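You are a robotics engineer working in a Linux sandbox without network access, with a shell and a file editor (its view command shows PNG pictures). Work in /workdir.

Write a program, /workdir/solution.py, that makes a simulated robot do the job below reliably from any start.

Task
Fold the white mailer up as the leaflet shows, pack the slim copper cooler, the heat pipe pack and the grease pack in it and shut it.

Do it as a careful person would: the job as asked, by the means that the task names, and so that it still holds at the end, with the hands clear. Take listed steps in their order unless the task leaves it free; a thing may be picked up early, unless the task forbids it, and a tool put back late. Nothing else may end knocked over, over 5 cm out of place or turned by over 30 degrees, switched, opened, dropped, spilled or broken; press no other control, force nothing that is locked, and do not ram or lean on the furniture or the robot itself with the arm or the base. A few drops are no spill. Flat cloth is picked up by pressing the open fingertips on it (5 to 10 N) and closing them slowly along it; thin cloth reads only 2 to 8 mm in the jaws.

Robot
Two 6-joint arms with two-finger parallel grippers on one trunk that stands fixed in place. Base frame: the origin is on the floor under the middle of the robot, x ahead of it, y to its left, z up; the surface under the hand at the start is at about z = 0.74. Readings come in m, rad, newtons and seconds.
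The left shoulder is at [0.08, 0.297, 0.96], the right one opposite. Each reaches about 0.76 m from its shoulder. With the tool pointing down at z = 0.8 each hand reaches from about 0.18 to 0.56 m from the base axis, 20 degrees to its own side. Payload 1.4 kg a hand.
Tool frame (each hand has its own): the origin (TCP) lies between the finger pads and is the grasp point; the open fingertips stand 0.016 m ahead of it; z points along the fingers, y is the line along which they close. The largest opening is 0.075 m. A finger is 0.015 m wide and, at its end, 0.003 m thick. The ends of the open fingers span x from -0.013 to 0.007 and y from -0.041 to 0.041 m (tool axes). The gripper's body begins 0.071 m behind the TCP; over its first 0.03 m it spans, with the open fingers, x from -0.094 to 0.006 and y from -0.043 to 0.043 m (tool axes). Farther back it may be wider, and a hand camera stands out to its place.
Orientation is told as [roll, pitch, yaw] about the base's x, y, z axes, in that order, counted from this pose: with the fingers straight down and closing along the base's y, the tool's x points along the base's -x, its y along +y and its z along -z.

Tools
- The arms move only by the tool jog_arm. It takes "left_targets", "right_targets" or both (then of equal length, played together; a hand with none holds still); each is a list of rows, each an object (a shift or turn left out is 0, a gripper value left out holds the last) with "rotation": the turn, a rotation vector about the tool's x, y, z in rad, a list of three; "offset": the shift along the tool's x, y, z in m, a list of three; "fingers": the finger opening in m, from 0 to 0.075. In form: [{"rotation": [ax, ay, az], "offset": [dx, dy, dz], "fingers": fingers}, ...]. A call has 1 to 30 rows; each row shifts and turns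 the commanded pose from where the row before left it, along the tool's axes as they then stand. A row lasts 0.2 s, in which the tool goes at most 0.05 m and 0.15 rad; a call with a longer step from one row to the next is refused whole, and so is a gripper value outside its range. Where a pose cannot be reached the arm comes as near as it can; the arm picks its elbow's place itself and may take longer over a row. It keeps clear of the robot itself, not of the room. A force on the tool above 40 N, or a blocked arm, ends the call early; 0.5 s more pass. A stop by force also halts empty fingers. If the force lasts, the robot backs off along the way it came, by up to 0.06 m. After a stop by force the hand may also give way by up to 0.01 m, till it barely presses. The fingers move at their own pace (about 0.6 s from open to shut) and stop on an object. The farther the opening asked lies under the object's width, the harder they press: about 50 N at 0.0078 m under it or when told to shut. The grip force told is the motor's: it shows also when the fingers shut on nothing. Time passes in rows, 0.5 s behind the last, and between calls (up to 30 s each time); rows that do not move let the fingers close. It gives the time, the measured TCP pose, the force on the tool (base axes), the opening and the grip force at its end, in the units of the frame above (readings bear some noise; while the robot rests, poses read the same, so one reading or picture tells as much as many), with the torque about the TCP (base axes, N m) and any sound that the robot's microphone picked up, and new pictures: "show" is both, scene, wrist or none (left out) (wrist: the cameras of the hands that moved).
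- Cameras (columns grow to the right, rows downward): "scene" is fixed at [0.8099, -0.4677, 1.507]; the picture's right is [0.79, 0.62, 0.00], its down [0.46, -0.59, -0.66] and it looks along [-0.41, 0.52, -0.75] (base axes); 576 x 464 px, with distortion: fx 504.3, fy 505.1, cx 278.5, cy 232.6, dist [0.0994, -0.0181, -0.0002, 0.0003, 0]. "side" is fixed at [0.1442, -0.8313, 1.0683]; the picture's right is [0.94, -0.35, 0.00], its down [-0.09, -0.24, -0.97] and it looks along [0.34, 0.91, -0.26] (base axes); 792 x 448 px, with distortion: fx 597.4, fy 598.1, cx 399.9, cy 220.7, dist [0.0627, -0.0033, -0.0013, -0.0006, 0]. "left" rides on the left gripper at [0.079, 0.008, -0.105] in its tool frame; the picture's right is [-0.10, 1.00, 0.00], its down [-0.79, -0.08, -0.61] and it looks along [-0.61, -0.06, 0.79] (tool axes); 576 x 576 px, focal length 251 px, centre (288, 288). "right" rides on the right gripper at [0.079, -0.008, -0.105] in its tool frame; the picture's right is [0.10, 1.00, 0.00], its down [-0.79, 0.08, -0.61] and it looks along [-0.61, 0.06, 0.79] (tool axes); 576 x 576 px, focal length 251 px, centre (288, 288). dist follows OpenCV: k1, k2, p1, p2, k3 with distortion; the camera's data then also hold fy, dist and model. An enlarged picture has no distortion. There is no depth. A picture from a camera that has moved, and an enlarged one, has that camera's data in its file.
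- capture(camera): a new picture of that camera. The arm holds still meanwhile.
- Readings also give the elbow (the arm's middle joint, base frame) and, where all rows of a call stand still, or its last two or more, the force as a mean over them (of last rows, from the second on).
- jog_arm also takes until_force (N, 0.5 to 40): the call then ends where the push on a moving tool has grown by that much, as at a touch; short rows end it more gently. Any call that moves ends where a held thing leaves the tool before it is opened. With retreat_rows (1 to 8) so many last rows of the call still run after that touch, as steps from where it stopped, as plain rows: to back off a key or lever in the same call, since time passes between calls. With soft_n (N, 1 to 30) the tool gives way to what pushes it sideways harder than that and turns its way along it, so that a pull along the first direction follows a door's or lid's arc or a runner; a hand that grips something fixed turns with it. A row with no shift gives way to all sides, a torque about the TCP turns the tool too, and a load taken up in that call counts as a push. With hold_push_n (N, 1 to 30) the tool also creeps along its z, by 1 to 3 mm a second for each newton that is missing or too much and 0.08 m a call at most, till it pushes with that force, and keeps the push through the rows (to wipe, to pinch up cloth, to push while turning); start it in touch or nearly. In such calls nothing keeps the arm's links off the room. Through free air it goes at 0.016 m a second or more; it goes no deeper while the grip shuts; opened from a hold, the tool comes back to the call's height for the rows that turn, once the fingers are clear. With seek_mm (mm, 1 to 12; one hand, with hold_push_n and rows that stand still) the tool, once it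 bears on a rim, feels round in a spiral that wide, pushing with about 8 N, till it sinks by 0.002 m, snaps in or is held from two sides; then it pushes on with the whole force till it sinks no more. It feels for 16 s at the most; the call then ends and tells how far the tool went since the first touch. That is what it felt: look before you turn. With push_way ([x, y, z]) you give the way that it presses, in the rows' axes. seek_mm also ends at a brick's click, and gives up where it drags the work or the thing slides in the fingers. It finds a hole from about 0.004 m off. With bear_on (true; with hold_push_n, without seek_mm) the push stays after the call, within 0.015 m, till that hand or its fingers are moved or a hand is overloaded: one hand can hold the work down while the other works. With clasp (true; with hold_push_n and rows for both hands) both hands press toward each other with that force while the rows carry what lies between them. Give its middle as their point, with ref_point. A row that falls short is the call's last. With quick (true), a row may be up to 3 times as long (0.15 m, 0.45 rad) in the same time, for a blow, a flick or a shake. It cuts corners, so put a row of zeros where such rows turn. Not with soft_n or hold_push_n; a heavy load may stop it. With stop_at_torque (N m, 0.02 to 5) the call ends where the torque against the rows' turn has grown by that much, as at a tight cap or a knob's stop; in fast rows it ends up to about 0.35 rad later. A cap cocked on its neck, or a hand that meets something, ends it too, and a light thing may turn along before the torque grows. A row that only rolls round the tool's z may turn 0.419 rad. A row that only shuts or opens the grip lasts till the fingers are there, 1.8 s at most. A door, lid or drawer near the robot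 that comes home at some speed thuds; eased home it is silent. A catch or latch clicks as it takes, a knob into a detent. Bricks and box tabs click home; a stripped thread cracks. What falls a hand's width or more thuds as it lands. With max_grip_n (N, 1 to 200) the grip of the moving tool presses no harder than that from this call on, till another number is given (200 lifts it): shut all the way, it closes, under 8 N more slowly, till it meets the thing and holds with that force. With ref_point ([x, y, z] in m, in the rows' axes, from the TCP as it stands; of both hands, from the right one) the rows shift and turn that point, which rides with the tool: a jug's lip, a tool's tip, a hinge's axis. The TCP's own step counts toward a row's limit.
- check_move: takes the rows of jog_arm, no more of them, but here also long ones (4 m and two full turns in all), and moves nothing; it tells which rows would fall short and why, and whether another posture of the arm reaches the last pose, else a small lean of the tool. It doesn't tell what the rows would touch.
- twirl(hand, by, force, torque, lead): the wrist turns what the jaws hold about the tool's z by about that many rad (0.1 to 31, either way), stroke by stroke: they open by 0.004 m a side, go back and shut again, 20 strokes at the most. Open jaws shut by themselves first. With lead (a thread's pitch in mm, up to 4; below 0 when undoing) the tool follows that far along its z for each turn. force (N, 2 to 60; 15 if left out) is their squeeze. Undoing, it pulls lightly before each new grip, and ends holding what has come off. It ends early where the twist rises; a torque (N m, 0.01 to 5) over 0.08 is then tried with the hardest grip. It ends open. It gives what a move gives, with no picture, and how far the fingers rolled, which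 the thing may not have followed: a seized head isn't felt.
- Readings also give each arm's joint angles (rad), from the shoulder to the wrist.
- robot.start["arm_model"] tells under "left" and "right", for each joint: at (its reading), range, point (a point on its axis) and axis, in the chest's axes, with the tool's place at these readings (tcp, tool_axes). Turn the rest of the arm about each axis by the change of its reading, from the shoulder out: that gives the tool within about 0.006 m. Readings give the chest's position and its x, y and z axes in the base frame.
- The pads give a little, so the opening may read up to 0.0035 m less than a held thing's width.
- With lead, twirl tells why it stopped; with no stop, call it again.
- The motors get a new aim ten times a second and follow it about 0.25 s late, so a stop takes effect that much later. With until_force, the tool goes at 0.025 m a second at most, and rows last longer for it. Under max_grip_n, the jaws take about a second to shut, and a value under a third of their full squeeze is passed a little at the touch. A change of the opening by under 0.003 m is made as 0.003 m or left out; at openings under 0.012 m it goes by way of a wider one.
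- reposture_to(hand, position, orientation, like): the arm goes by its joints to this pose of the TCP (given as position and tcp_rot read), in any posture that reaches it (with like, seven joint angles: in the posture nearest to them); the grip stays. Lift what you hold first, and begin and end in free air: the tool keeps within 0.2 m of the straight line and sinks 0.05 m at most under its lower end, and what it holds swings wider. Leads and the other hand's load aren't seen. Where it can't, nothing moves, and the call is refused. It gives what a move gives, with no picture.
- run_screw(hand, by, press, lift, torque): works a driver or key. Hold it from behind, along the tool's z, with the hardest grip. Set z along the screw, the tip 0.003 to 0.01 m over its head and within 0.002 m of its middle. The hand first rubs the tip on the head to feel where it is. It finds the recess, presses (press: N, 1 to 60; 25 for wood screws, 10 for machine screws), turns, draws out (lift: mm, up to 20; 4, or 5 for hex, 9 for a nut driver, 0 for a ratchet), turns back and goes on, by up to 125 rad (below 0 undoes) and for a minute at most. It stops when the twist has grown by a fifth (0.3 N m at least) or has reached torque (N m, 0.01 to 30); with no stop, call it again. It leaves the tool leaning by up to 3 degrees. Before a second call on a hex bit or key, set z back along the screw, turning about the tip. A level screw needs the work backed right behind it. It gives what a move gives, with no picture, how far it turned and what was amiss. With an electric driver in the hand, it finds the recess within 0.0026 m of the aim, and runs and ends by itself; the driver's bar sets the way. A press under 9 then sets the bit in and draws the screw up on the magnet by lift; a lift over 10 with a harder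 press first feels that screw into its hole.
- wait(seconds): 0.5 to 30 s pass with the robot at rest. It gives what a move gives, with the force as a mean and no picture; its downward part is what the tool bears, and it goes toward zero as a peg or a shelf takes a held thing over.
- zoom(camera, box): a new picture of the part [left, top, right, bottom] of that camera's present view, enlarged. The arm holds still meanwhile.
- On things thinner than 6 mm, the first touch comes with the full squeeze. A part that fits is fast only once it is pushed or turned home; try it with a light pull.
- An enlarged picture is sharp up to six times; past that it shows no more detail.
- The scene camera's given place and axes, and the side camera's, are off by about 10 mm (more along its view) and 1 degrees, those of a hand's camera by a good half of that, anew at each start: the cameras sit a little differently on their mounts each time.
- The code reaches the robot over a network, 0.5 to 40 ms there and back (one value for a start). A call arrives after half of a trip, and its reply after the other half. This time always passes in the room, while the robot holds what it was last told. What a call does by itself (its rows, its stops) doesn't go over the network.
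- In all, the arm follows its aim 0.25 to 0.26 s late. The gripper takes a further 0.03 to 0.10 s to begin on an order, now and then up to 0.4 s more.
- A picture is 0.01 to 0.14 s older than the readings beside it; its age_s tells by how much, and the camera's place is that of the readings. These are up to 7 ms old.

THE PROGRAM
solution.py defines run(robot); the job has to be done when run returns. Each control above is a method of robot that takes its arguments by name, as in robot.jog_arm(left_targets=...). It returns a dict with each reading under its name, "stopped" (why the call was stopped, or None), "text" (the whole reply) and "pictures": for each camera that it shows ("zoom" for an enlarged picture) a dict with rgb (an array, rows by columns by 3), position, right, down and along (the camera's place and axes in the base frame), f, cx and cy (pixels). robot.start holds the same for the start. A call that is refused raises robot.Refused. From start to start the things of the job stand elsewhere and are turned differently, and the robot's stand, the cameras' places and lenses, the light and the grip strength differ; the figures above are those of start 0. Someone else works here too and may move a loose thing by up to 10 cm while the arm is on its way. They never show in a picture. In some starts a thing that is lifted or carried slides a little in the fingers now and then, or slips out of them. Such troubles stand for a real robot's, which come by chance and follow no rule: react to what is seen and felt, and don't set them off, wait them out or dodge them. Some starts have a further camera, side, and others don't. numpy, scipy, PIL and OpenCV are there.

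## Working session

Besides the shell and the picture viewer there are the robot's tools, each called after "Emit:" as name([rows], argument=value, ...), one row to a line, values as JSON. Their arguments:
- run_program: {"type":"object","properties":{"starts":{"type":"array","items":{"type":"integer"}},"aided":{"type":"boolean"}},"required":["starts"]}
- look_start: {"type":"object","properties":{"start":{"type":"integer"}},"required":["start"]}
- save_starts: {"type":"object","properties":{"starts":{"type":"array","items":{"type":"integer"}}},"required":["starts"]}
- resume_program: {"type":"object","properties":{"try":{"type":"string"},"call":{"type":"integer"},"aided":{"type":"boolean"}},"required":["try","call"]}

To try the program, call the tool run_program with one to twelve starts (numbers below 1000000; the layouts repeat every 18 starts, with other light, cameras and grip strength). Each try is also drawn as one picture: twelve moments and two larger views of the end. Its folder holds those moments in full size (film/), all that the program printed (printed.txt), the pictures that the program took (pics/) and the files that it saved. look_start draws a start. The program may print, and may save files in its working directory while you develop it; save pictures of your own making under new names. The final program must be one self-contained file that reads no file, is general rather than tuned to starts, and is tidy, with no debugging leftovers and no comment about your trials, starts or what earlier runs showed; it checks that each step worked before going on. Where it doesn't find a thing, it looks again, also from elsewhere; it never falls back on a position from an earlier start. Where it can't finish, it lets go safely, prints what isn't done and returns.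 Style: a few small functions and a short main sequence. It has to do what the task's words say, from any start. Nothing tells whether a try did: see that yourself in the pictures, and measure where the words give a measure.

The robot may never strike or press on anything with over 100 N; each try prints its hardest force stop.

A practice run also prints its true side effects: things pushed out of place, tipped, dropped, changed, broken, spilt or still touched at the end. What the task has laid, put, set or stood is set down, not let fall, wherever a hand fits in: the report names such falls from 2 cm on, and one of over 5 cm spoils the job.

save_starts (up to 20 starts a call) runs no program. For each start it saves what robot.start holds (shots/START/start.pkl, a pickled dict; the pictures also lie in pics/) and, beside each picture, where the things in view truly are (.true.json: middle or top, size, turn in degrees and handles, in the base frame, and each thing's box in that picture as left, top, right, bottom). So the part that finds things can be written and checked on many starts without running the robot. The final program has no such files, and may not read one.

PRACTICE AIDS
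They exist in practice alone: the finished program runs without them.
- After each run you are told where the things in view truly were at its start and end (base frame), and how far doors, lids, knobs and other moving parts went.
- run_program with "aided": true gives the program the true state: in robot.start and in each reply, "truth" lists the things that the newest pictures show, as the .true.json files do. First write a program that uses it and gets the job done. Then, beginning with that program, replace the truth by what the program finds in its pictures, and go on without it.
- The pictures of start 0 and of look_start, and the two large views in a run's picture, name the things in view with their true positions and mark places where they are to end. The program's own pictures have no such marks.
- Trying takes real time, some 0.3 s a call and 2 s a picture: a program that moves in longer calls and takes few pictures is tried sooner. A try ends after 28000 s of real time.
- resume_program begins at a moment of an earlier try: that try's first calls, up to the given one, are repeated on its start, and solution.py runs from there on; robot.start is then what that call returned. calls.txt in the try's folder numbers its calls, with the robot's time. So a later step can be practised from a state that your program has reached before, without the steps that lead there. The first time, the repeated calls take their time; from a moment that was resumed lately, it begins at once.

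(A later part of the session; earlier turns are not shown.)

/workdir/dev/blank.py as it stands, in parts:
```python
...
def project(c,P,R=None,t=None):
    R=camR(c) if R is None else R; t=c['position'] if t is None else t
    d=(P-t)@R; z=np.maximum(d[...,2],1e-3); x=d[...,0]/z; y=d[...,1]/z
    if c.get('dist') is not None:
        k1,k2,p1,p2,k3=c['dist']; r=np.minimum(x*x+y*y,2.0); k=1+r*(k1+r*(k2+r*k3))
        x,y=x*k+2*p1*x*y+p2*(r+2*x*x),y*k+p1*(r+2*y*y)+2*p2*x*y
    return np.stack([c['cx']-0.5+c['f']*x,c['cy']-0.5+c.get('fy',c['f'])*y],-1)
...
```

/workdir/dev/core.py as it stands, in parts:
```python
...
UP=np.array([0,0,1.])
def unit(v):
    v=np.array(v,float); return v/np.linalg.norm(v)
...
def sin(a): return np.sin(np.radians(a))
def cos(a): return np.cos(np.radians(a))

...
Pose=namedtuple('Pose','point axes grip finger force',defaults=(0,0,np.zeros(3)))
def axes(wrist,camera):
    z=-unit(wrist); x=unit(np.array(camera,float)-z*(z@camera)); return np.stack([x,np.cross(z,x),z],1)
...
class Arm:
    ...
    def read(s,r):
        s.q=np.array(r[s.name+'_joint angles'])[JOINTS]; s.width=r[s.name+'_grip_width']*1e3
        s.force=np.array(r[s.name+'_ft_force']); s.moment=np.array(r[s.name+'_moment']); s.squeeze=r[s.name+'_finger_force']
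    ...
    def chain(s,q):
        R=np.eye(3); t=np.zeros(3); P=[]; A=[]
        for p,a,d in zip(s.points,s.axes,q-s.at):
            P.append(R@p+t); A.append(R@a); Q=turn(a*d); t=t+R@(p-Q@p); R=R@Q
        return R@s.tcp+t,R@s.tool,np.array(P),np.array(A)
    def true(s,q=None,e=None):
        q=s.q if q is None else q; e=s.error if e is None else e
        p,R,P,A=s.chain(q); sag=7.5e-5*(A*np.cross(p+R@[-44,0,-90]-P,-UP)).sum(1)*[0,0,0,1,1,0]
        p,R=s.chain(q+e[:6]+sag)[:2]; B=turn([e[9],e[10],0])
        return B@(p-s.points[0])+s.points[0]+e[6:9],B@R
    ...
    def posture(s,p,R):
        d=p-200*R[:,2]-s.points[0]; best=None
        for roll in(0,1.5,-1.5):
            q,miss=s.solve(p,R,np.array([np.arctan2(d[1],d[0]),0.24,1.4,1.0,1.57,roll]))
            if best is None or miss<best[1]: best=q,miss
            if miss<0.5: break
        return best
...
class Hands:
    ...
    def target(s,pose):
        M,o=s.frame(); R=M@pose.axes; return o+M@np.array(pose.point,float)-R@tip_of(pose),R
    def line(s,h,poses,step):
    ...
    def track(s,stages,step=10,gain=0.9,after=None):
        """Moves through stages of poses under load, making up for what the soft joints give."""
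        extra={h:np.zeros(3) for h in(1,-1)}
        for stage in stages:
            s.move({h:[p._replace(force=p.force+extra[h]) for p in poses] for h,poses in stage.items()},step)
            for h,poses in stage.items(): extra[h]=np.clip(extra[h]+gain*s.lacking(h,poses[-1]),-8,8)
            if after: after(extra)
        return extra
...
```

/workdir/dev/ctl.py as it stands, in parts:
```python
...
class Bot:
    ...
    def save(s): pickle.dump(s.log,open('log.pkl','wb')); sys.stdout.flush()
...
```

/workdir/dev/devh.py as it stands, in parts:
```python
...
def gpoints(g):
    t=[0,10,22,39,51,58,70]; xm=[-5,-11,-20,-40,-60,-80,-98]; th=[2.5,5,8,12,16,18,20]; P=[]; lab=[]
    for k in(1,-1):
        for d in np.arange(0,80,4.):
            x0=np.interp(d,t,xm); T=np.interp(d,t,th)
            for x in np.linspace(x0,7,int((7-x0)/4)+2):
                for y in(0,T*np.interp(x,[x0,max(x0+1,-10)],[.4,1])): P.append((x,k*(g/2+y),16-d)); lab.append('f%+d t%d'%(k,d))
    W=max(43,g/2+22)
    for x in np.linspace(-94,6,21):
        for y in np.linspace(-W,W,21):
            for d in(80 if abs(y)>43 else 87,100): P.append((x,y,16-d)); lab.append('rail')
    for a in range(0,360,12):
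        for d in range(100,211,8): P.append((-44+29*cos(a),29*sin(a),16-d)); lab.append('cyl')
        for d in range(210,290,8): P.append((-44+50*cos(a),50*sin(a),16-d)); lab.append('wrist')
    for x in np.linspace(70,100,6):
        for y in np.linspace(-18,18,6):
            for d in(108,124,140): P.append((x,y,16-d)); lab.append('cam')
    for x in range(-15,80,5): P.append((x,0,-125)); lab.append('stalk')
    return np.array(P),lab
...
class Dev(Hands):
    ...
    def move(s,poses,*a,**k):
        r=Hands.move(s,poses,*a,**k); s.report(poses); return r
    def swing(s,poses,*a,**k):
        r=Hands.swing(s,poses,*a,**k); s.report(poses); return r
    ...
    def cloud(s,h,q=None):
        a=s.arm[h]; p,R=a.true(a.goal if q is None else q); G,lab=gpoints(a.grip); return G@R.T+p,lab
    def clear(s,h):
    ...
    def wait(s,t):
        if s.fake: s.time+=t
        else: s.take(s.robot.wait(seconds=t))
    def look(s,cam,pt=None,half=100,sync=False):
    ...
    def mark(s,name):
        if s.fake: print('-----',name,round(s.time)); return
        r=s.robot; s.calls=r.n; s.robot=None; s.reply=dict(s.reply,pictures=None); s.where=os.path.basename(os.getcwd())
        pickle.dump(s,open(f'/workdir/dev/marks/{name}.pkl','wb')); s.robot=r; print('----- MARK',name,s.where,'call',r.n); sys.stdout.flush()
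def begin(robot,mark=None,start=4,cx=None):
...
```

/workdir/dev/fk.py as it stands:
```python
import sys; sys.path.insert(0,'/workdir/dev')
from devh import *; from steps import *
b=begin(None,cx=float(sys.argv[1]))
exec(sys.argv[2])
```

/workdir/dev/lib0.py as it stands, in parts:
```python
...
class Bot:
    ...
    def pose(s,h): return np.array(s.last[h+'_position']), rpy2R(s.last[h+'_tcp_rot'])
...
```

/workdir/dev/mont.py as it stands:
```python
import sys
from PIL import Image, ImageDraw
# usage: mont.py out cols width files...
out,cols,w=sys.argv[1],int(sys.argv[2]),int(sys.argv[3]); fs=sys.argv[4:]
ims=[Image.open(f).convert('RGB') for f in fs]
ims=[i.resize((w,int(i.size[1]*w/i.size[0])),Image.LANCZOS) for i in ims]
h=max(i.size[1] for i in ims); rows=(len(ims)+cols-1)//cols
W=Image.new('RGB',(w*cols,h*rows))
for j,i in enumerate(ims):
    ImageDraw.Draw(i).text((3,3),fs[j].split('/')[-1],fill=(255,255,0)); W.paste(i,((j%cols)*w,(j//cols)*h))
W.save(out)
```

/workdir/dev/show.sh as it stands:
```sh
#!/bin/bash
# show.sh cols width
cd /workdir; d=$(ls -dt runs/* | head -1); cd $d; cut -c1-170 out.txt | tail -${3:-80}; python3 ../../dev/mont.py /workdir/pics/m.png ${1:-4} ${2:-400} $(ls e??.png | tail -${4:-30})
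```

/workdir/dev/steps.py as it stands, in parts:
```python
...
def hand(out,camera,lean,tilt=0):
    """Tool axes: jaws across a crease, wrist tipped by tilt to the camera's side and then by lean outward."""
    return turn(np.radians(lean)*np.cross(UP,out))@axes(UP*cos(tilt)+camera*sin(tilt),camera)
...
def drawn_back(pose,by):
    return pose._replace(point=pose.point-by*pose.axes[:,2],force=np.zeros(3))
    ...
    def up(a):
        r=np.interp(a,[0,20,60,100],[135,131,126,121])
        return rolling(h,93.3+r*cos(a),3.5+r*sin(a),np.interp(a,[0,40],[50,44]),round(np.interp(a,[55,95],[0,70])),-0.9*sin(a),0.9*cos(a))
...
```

```bash
cd /workdir; dev/show.sh 2 600 60 4 | cut -c1-110
```

```text
  grasp -1 20
L [-310.  102.  110.] e [ 0.7 -0.8  0.2] F [ 2. -8. -0.] w 72.0/0 t 348
L [-310.  102.   35.] e [ 1.6  2.5 -0.2] F [-1.  6. -2.] w 72.0/0 t 350
L [-310.  102.    5.] e [ 1.5 -2.7 -2. ] F [ 1. -7.  3.] w 72.0/0 t 352
L [-310.  102.    5.] e [-0.3 -1.4 -2.8] F [ 0. -0.  3.] w 50.0/10 t 354
L [-310.  102.   70.] e [ 0.5 -8.  -8.2] F [ 1. -1. -6.] w 50.0/12 t 356
L [-200  -10  125] e [-1.9 -6.9 -2.1] F [ 2.  6. -2.] w 50.0/11 t 358
L [  0.   0. 110.] e [-0.1  0.8  1.4] F [-6. -7. -2.] w 50.0/11 t 360
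L [ 0.  0. 18.] e [-2.9 -3.5 -2.8] F [-0. -0. -4.] w 50.0/11 t 364
L [0. 0. 8.] e [-3.7 -5.1 -2.9] F [-3. -3.  5.] w 50.0/11 t 365
  >> e01 F=89 | ([0.365, 0.011, 0.742], -89.0, 0)
L [-200  -10  125] e [-1.7 -2.3  0. ] F [ 3.  7. -0.] w 59.9/0 t 369
  grasp 1 20
R [308.  76. 110.] e [ 0.6  0.1 -1.2] F [ 2. -6.  0.] w 58.0/0 t 371
R [308.  76.  35.] e [-0.1 -2.  -3.3] F [-0.  7. -2.] w 58.0/0 t 374
R [308.  76.   5.] e [0.  0.9 0.5] F [-1.  4. -1.] w 58.0/0 t 376
R [308.  76.   5.] e [-0.1  0.3 -0.8] F [ 1. -2.  5.] w 35.5/10 t 378
R [308.  76.  70.] e [ 0.3 -4.3 -4.4] F [ 1.  0. -6.] w 35.5/10 t 379
R [200 -10 125] e [ 0.5 -3.4 -2.2] F [-2.  7. -2.] w 35.5/9 t 384
R [  0.   0. 110.] e [ 1.3 -0.7 -0.9] F [-2.  0. -1.] w 35.5/10 t 386
R [ 0.  0. 34.] e [-18.   17.9  16.1] F [-1. -2.  8.] w 35.5/9 t 389
R [ 0.  0. 24.] e [-22.1  24.4  25.3] F [ 1. -2.  8.] w 35.5/10 t 390
  >> e02 L=-4 | ([0.375, 0.006, 0.742], -85.0, 0)
R [200 -10 125] e [ 1.5  0.8 -1.7] F [-2.  7. -0.] w 45.6/0 t 394
  grasp -1 20
L [-218.  270.  110.] e [0.4 1.  7.4] F [-0. -4.  2.] w 50.0/0 t 399
L [-218.  270.   35.] e [  3.3   7.6 -11.3] F [ 1.  5. -2.] w 50.0/0 t 401
L [-218.  270.    5.] e [ 1.6 -3.2 -1.1] F [ -3. -15.   1.] w 50.0/0 t 403
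L [-218.  270.    5.] e [-2.1 -1.5 -2. ] F [1. 6. 6.] w 27.4/14 t 405
L [-218.  270.   70.] e [-1.8 -1.2  0.2] F [ 1. -4. -3.] w 27.4/13 t 407
L [-200  -10  125] e [-1.8 -2.8  0.2] F [1. 6. 0.] w 27.4/13 t 411
L [  0.   0. 110.] e [ 0.   0.3 -0. ] F [-5. -7. -0.] w 27.4/13 t 413
L [ 0.  0. 50.] e [ 3.  -0.   4.1] F [-4. -5.  2.] w 27.4/13 t 416
L [ 0.  0. 40.] e [-3.5 -7.4 -5.6] F [ 0. -0.  4.] w 27.4/13 t 417
  >> e03  | ([0.375, 0.006, 0.741], -85.0, 0)
L [-200  -10  125] e [-2.7 -2.5 -0.6] F [ 2.  6. -1.] w 38.4/0 t 421
R [270. -20. 130.] e [ 1.2 -1.2 -2.1] F [-0. -7. -1.] w 0.0/43 t 425
L [-270.  -20.  130.] e [-1.3 -3.9 -1.1] F [ 0. -6. -1.] w 0.0/42 t 425
  >> e04  | ([0.375, 0.006, 0.741], -85.0, 0)
----- MARK pk 058_start4 call 498
```

View /workdir/pics/m.png

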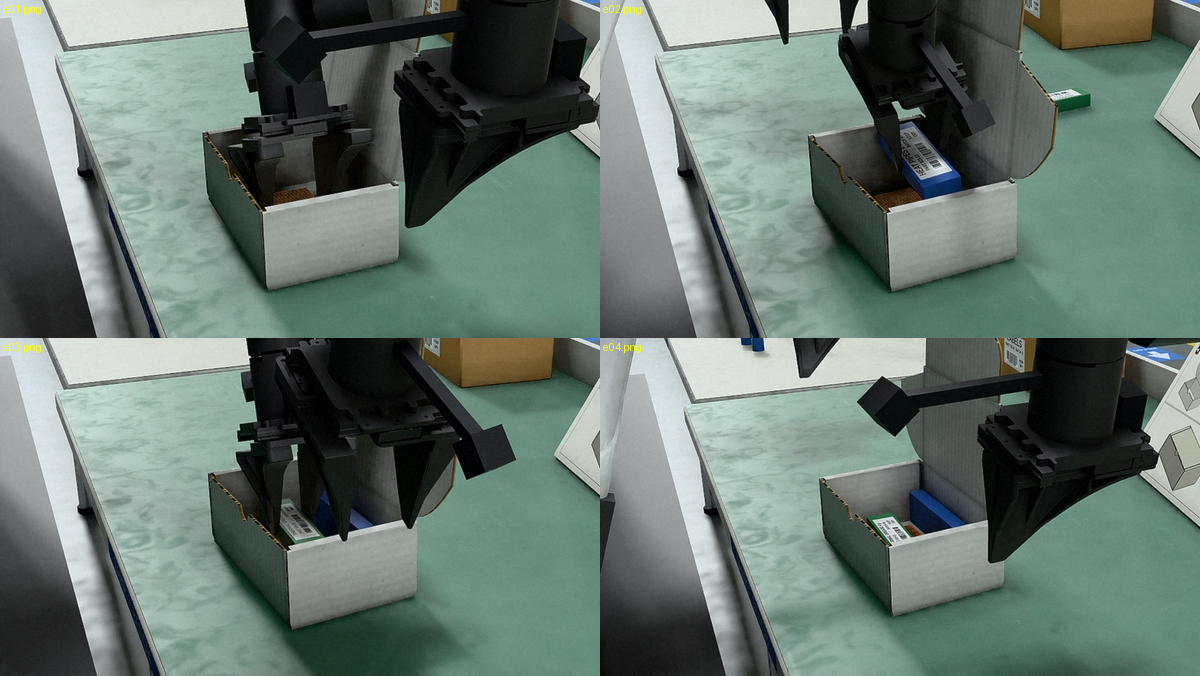

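```bash
cd /workdir; python3 - <<'E'
import pickle,numpy as np,sys
sys.path.insert(0,'dev')
from devh import *; from steps import *
c,pic,T,q,pl=pickle.load(open('runs/058_start4/e02.pkl','rb'))
print({h:np.degrees(v).round() for h,v in q.items()})
b=begin(None); b.place=pl
put=Pose(np.array([0,0,24.]),axes(UP*cos(20)+X*sin(20),X),0)
print(np.degrees(b.arm[1].posture(*b.target(put))[0]).round(), np.degrees(b.arm[1].limits.T).round())
E
ls runs/058_start4/film; python3 dev/mont.py pics/m.png 3 520 runs/058_start4/film/0[4-6]*.png
```

```text
{1: array([ 45.,  37.,  96.,  22.,  76., -44.]), -1: array([ 14.,   6., 120.,  46.,  70., -73.])}
[ 45.  40.  97.  26.  76. -44.] [[-145.  -85.    5.  -81.    7. -114.]
 [ 170.  115.  172.   81.  173.  114.]]
00_300s.png
01_320s.png
02_320s.png
03_339s.png
04_358s.png
05_358s.png
06_378s.png
07_378s.png
08_399s.png
09_421s.png
10_421s.png
11_425s.png
```

View /workdir/pics/m.png

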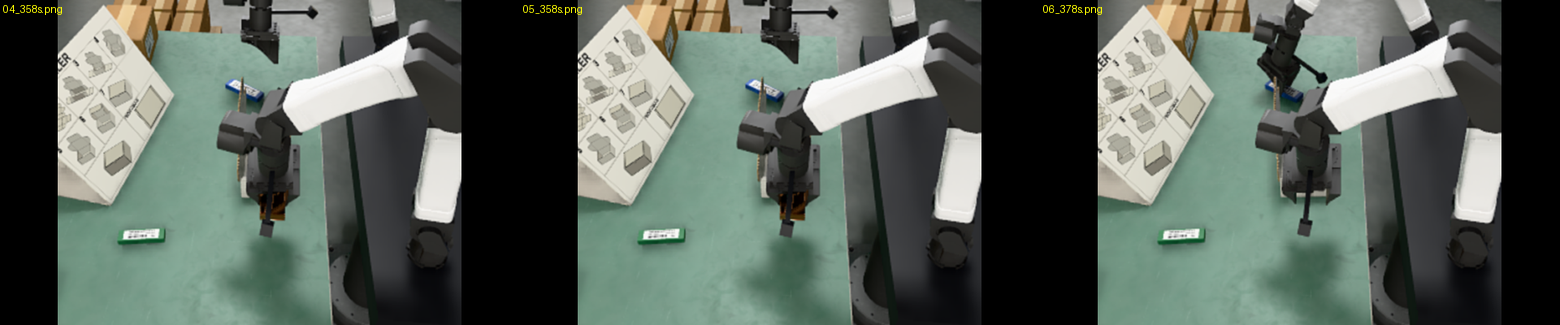

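```bash
cd /workdir; cat > dev/house.py <<'E'
import pickle,numpy as np,sys
sys.path.insert(0,'dev')
from devh import *; from steps import *
from PIL import ImageDraw
b=begin(None); ims=[]
def frame5(a,q):
    p,R,P,A=a.chain(q); pt,Rt=a.true(q); c=P[4]+A[4]*((P[5]-P[4])@A[4]); return c+pt-p,A[4],-Rt[:,2]
st=pickle.load(open('shots/4/start.pkl','rb'))
a=b.arm[1]; c,u,w=frame5(a,a.q); p,R=a.true(); print('J5 centre in tool',R.T@(c-p),u, 'J4',R.T@(a.chain(a.q)[2][3]-p))
def draw(pic,qs):
    im=Image.fromarray(pic['rgb']); k=1200/im.size[0]; im=im.resize((1200,int(im.size[1]*k))); d=ImageDraw.Draw(im)
    for h,q in qs.items():
        c,u,w=frame5(b.arm[h],q); u=u*np.sign(u@(c-b.arm[h].points[0])); v=np.cross(u,w)
        for s in(0,30,60,90):
            P=np.array([c+s*u+35*(v*cos(t)+w*sin(t)) for t in range(0,361,15)]); d.line([tuple(np.array(project(pic,x/1e3))*k) for x in P],fill=(255,255,0) if s<90 else (255,0,0))
    return im
c_,pic,T,q,pl=pickle.load(open('runs/057_start4/e08.pkl','rb')); draw(pic,q).save('pics/h1.png')
draw(st['pictures']['side'],{h:b.arm[h].q for h in(1,-1)}).save('pics/h2.png')
st=pickle.load(open('shots/0/start.pkl','rb')); b=begin(None,start=0)
draw(st['pictures']['side'],{h:b.arm[h].q for h in(1,-1)}).save('pics/h3.png')
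E
python3 dev/house.py; python3 dev/mont.py pics/m.png 2 800 pics/h1.png pics/h2.png
```

```text
J5 centre in tool [ -37.3   -3.9 -168. ] [-0.8 -0.5 -0. ] J4 [ -33.6    3.1 -244.5]
```

View /workdir/pics/m.png

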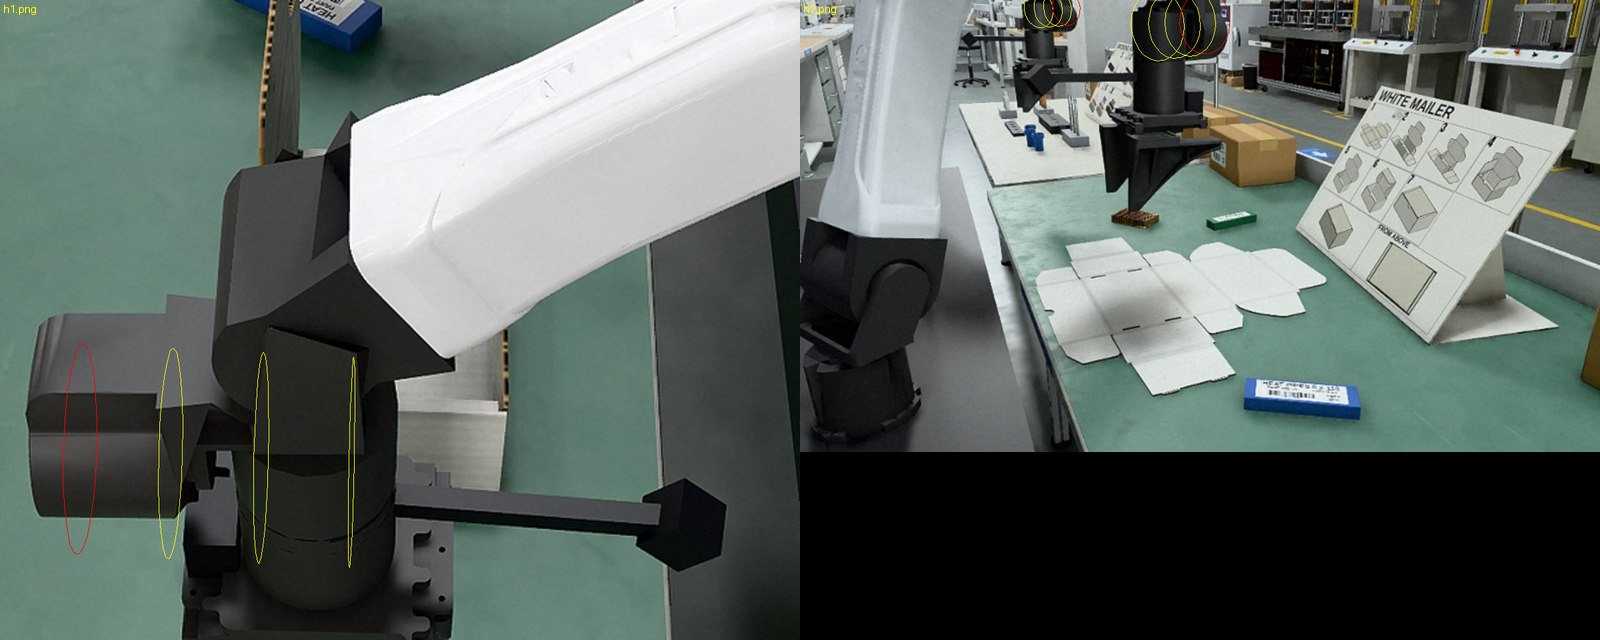

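```bash
cd /workdir; python3 - <<'E'
s=open('dev/devh.py').read()
s=s.replace("""G,lab=gpoints(a.grip); return G@R.T+p,lab""","""G,lab=gpoints(a.grip); W=[G@R.T+p]
        p0,_,P,A=a.chain(a.goal if q is None else q); P=P+p-p0; c=P[4]+A[4]*((P[5]-P[4])@A[4]); u=A[4]*np.sign(A[4]@(P[3]-P[2])); v=np.cross(u,R[:,2])
        H=[c+t*u+r*(v*cos(k)+R[:,2]*sin(k)) for t in range(0,105,8) for k in range(0,360,15) for r in([33] if t<100 else [10,22,33])]
        d=unit(P[3]-P[2]); v=unit(np.cross(d,UP)); w=np.cross(d,v)
        F=[P[3]-t*d+36*(v*cos(k)+w*sin(k)) for t in range(-30,200,12) for k in range(0,360,20)]
        return np.vstack(W+[H,F]),lab+['motor']*len(H)+['arm']*len(F)""")
s=s.replace("for d in range(210,290,8): P.append((-44+50*cos(a),50*sin(a),16-d)); lab.append('wrist')","for d in range(210,250,8): P.append((-44+42*cos(a),42*sin(a),16-d)); lab.append('wrist')")
open('dev/devh.py','w').write(s)
s=open('dev/steps.py').read()
s+='''
LID=np.array([0,59,69.5])
def along(a): return UP*cos(a)-Y*sin(a)
def lid_back(b,h):
    R=hand(h*X,-Y,15,35); at=lambda a,f=0:Pose(LID+h*20*X+80*along(a)+5*along(a+90),R,0,0,-f*along(a+90))
    b.move({h:[at(20)]}); b.angle['lid']=-48
    b.move({h:[at(a,np.interp(a,[-20,0],[2,0])) for a in np.linspace(10,-50,7)]},12); b.look('side',LID,150); b.wait(3)
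    b.angle['lid']=-25; b.move({h:[at(-30),at(0),at(20)]}); b.look('side',LID,150,True)
def on_flap(h,lid,flap,grip=0,press=0,x=40,tool=None):
    d=along(lid+flap if tool is None else tool)
    return Pose(LID+h*x*X+109.5*along(lid)+38*along(lid+flap),axes(d*cos(12)+h*X*sin(12),h*X),grip,0,-press*UP)
def take_flap(b,h,lid,flap):
    start=on_flap(h,lid,flap,44,tool=0); start=start._replace(point=start.point-5*Y*sin(lid+flap)/0.42)
    b.swing({h:[drawn_back(start,50)._replace(point=start.point+[h*120,-60,50]),drawn_back(start,50)]},settle=1); b.move({h:[start]},12)
    keep=on_flap(h,-22,22,0,2); b.move({h:[start._replace(grip=0)]*2+[keep]}); b.angle['lid'],b.angle['flap']=-20,22
    return keep
def wing(b,h,lid=-22):
    def at(a,gap=0):
        R=hand(h*X,-Y,np.interp(a,[0,90],[62,55]),np.interp(a,[0,60,150],[-8,-8,14])); out,push=h*X*cos(a)+along(lid+90)*sin(a),along(lid+90)*cos(a)-h*X*sin(a)
        return Pose(LID+h*82*X+63*along(lid)+42*out-(gap+np.interp(a,[0,90,150],[11,3,7]))*push,R,0,0,push*2.3*(gap==0))
    start=at(0,14); side=start._replace(point=start.point+h*70*X)
    b.swing({h:[side._replace(point=side.point+[h*30,-80,0]),side]}); b.move({h:[start]},settle=1)
    stops=[0,30,70,110,145,150]; stages=[{h:[at(a) for a in np.linspace(u,v,2+int((v-u)/12))[1:]]} for u,v in zip(stops,stops[1:])]
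    if b.fake:
        for st,a in zip(stages,stops[1:]): b.angle['wing',h]=a; b.move(st)
    extra=b.track(stages,10); print('   extra',extra[h]); b.look('side',LID+60*UP,150); b.wait(4)
    back=[at(a) for a in np.linspace(140,95,4)]+[at(90,25)]; back=[p._replace(force=(p.force+extra[h])*max(0,1-i/4)*0.7) for i,p in enumerate(back)]
    b.angle['wing',h]=88; b.move({h:back+[back[-1]._replace(point=back[-1].point+[h*90,-60,0])]},14); b.look('side',LID+60*UP,150,True)
def leave_flap(b,h,pose):
    free=pose._replace(grip=40,force=np.zeros(3)); up=drawn_back(free,50)
    b.move({h:[free]*3+[up,up._replace(point=up.point+[h*150,-60,0])]},25)
def wings(b):
    keep=take_flap(b,-1,-25,0); b.look('side',LID+60*UP,150,True); wing(b,1); leave_flap(b,-1,keep); b.look('side',LID+60*UP,150,True)
    keep=take_flap(b,1,-24,12); wing(b,-1); b.mark('wg')
def crease_flap(b,h=1):
    b.angle['lid'],b.angle['flap']=-43,100
    b.move({h:[on_flap(h,l,f,0,4) for l,f in zip(np.linspace(-22,-45,7),np.linspace(22,100,7))]},12); b.look('side',LID+60*UP,150); b.wait(3)
    b.angle['lid'],b.angle['flap']=-23,58
    b.move({h:[on_flap(h,l,f,0,2) for l,f in zip(np.linspace(-45,-25,4),np.linspace(100,58,4))]},12)
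    leave_flap(b,h,on_flap(h,-25,58)); b.look('side',LID+60*UP,150,True)
'''
open('dev/steps.py','w').write(s)
E
python3 dev/fk.py 367 "$(cat dev/pre2.txt)
I=pickle.load(open('/workdir/dev/items.pkl','rb'))[4]; b.swing({1:[on_side(1,25,8)],-1:[Pose(np.array([-87,-20,90]),hand(-X,-Y,0,20),0)]})
lid_back(b,-1); b.swing({1:[rest(1)],-1:[rest(-1)]})
b.verbose=False
b.swing({1:[Pose(np.array([0,0,8]),axes(UP*cos(20)+X*sin(20),X),55)]}); print(b.clear(1)); b.swing({1:[Pose(np.array([0,0,8]),axes(UP*cos(12)+X*sin(12),X),55)]}); print(b.clear(1));  b.swing({1:[rest(1)]})
b.verbose=True
wings(b); crease_flap(b)
"
```

```text
R [90. -8. 25.] q [42, 26, 121, 12, 106, 41] L:6(f+1 t72) fe+:2(f-1 t0) be+:4(f-1 t20) o+:-1(f-1 t0) t+:-1(f+1 t48) i+:-1(f+1 t44) w+:6(f-1 t72) ARM:38
L [-87 -20  90] q [39, 14, 119, 27, 103, 38] ARM:38
L [-20.  27. 143.] q [42, 10, 118, 12, 103, 43] Fl:0(f+1 t64) ARM:8
L [-20. 117. 125.] q [33, 26, 102, 12, 98, 37] L:3(f+1 t0) ARM:33
L [-20.  27. 143.] q [42, 10, 118, 12, 103, 43] ARM:8
R [270. -20. 130.] q [2, 14, 110, 53, 80, 3] 
L [-270.  -20.  130.] q [-2, 14, 110, 53, 80, -1] 


   UNREACHABLE -1 [-160.   66.  253.] 6.0 [ 21.  25.  65.  81.  79. -68.]
   UNREACHABLE -1 [-50. 126. 252.] 66.4 [ 30.  59.   5.  81.  80. -58.]
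L [-50. 126. 252.] q [30, 59, 5, 81, 80, -58] 
   UNREACHABLE -1 [-40. 126. 203.] 26.2 [ 31.  64.   8.  81.  80. -57.]
L [-40. 126. 203.] q [31, 64, 8, 81, 80, -57] 
   UNREACHABLE -1 [-40. 126. 203.] 26.2 [ 31.  64.   8.  81.  80. -57.]
   UNREACHABLE -1 [-40. 126. 203.] 58.2 [ 31.  68.   5.  81.  80. -57.]
   UNREACHABLE -1 [-40. 100. 209.] 20.9 [ 33.  49.  35.  81.  80. -55.]
L [-40. 100. 209.] q [33, 49, 35, 81, 80, -55] 
   UNREACHABLE 1 [194. 106. 119.] 4.2 [ -4.  64.  55.  81.  31. -21.]
R [194. 106. 119.] q [-4, 64, 55, 81, 31, -21] 
R [124. 106. 119.] q [4, 59, 65, 63, 28, -4] 
R [123.  70. 133.] q [5, 48, 80, 56, 30, -1] w+:1(f+1 t0)
R [101.  48. 142.] q [9, 38, 93, 42, 33, 10] w+:0(f+1 t0)
R [ 72.  45. 143.] q [14, 27, 109, 15, 39, 30] w+:1(f+1 t0)
R [ 51.  55. 139.] q [17, 24, 118, -4, 46, 42] w+:1(f+1 t0)
R [ 49.  58. 138.] q [18, 24, 118, -6, 47, 43] w+:2(f+1 t0)
R [123.  70. 133.] q [5, 48, 80, 56, 30, -1] 
R [101.  48. 142.] q [9, 38, 93, 42, 33, 10] 
R [ 72.  45. 143.] q [14, 27, 109, 15, 39, 30] 
R [ 51.  55. 139.] q [17, 24, 118, -4, 46, 42] w+:5(f+1 t0)
R [ 49.  58. 138.] q [18, 24, 118, -6, 47, 43] w+:2(f+1 t0)
   extra [ 0. -0.  0.]
R [200. -16. 144.] q [-6, 25, 112, 50, 36, -10] 
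   UNREACHABLE -1 [-40. 100. 209.] 20.9 [ 33.  49.  35.  81.  80. -55.]
   UNREACHABLE -1 [-40. 100. 209.] 20.9 [ 33.  49.  35.  81.  80. -55.]
   UNREACHABLE -1 [-40. 100. 209.] 20.9 [ 33.  49.  35.  81.  80. -55.]
   UNREACHABLE -1 [-50. 100. 258.] 108.0 [ 32.  45.  31.  78.  80. -56.]
L [-200.   40.  258.] q [16, 16, 76, 81, 79, -73] 
   UNREACHABLE 1 [160.  54. 257.] 10.8 [ 24.  25.  64.  81.  79. -64.]
   UNREACHABLE 1 [ 50. 114. 256.] 67.5 [ 33.  59.   5.  81.  80. -55.]
R [ 50. 114. 256.] q [33, 59, 5, 81, 80, -55] 
   UNREACHABLE 1 [ 40. 114. 207.] 32.0 [ 34.  63.   9.  81.  80. -54.]
R [ 40. 114. 207.] q [34, 63, 9, 81, 80, -54] 
   UNREACHABLE 1 [ 40. 114. 207.] 33.1 [ 34.  65.   5.  81.  80. -54.]
   UNREACHABLE 1 [ 40. 114. 207.] 33.1 [ 34.  65.   5.  81.  80. -54.]
   UNREACHABLE 1 [ 40. 100. 209.] 35.0 [ 35.  61.  12.  81.  80. -53.]
R [ 40. 100. 209.] q [35, 61, 12, 81, 80, -53] 
   UNREACHABLE -1 [-194.  106.  119.] 34.9 [ -7.  67.  49.  81.  32. -27.]
L [-194.  106.  119.] q [-7, 67, 49, 81, 32, -27] 
L [-124.  106.  119.] q [1, 60, 62, 70, 29, -11] 
L [-123.   70.  133.] q [2, 49, 78, 63, 31, -9] w-:1(f-1 t0)
L [-101.   48.  142.] q [6, 38, 92, 48, 33, 3] w-:0(f-1 t0)
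L [-72.  45. 143.] q [10, 27, 109, 20, 38, 24] w-:1(f-1 t0)
L [-51.  55. 139.] q [13, 23, 119, -1, 44, 37] w-:1(f-1 t0)
L [-49.  58. 138.] q [14, 22, 120, -3, 45, 39] w-:2(f-1 t0)
L [-123.   70.  133.] q [2, 49, 78, 63, 31, -9] 
L [-101.   48.  142.] q [6, 38, 92, 48, 33, 3] 
L [-72.  45. 143.] q [10, 27, 109, 20, 38, 24] 
L [-51.  55. 139.] q [13, 23, 119, -1, 44, 37] w-:5(f-1 t0)
L [-49.  58. 138.] q [14, 22, 120, -3, 45, 39] w-:2(f-1 t0)
   extra [-0. -0.  0.]
L [-200.  -16.  144.] q [-11, 27, 109, 57, 37, -18] 
----- wg 105
   UNREACHABLE 1 [ 40. 100. 209.] 31.6 [ 35.  60.  14.  81.  80. -53.]
R [ 40. 105. 169.] q [49, 20, 117, -11, 119, -59] Fl:-1(f+1 t20)
R [ 40.  85. 201.] q [45, 19, 94, 31, 104, -51] Fl:-1(f+1 t16)
R [200.  -2. 242.] q [32, -19, 124, 38, 97, -62] 
```

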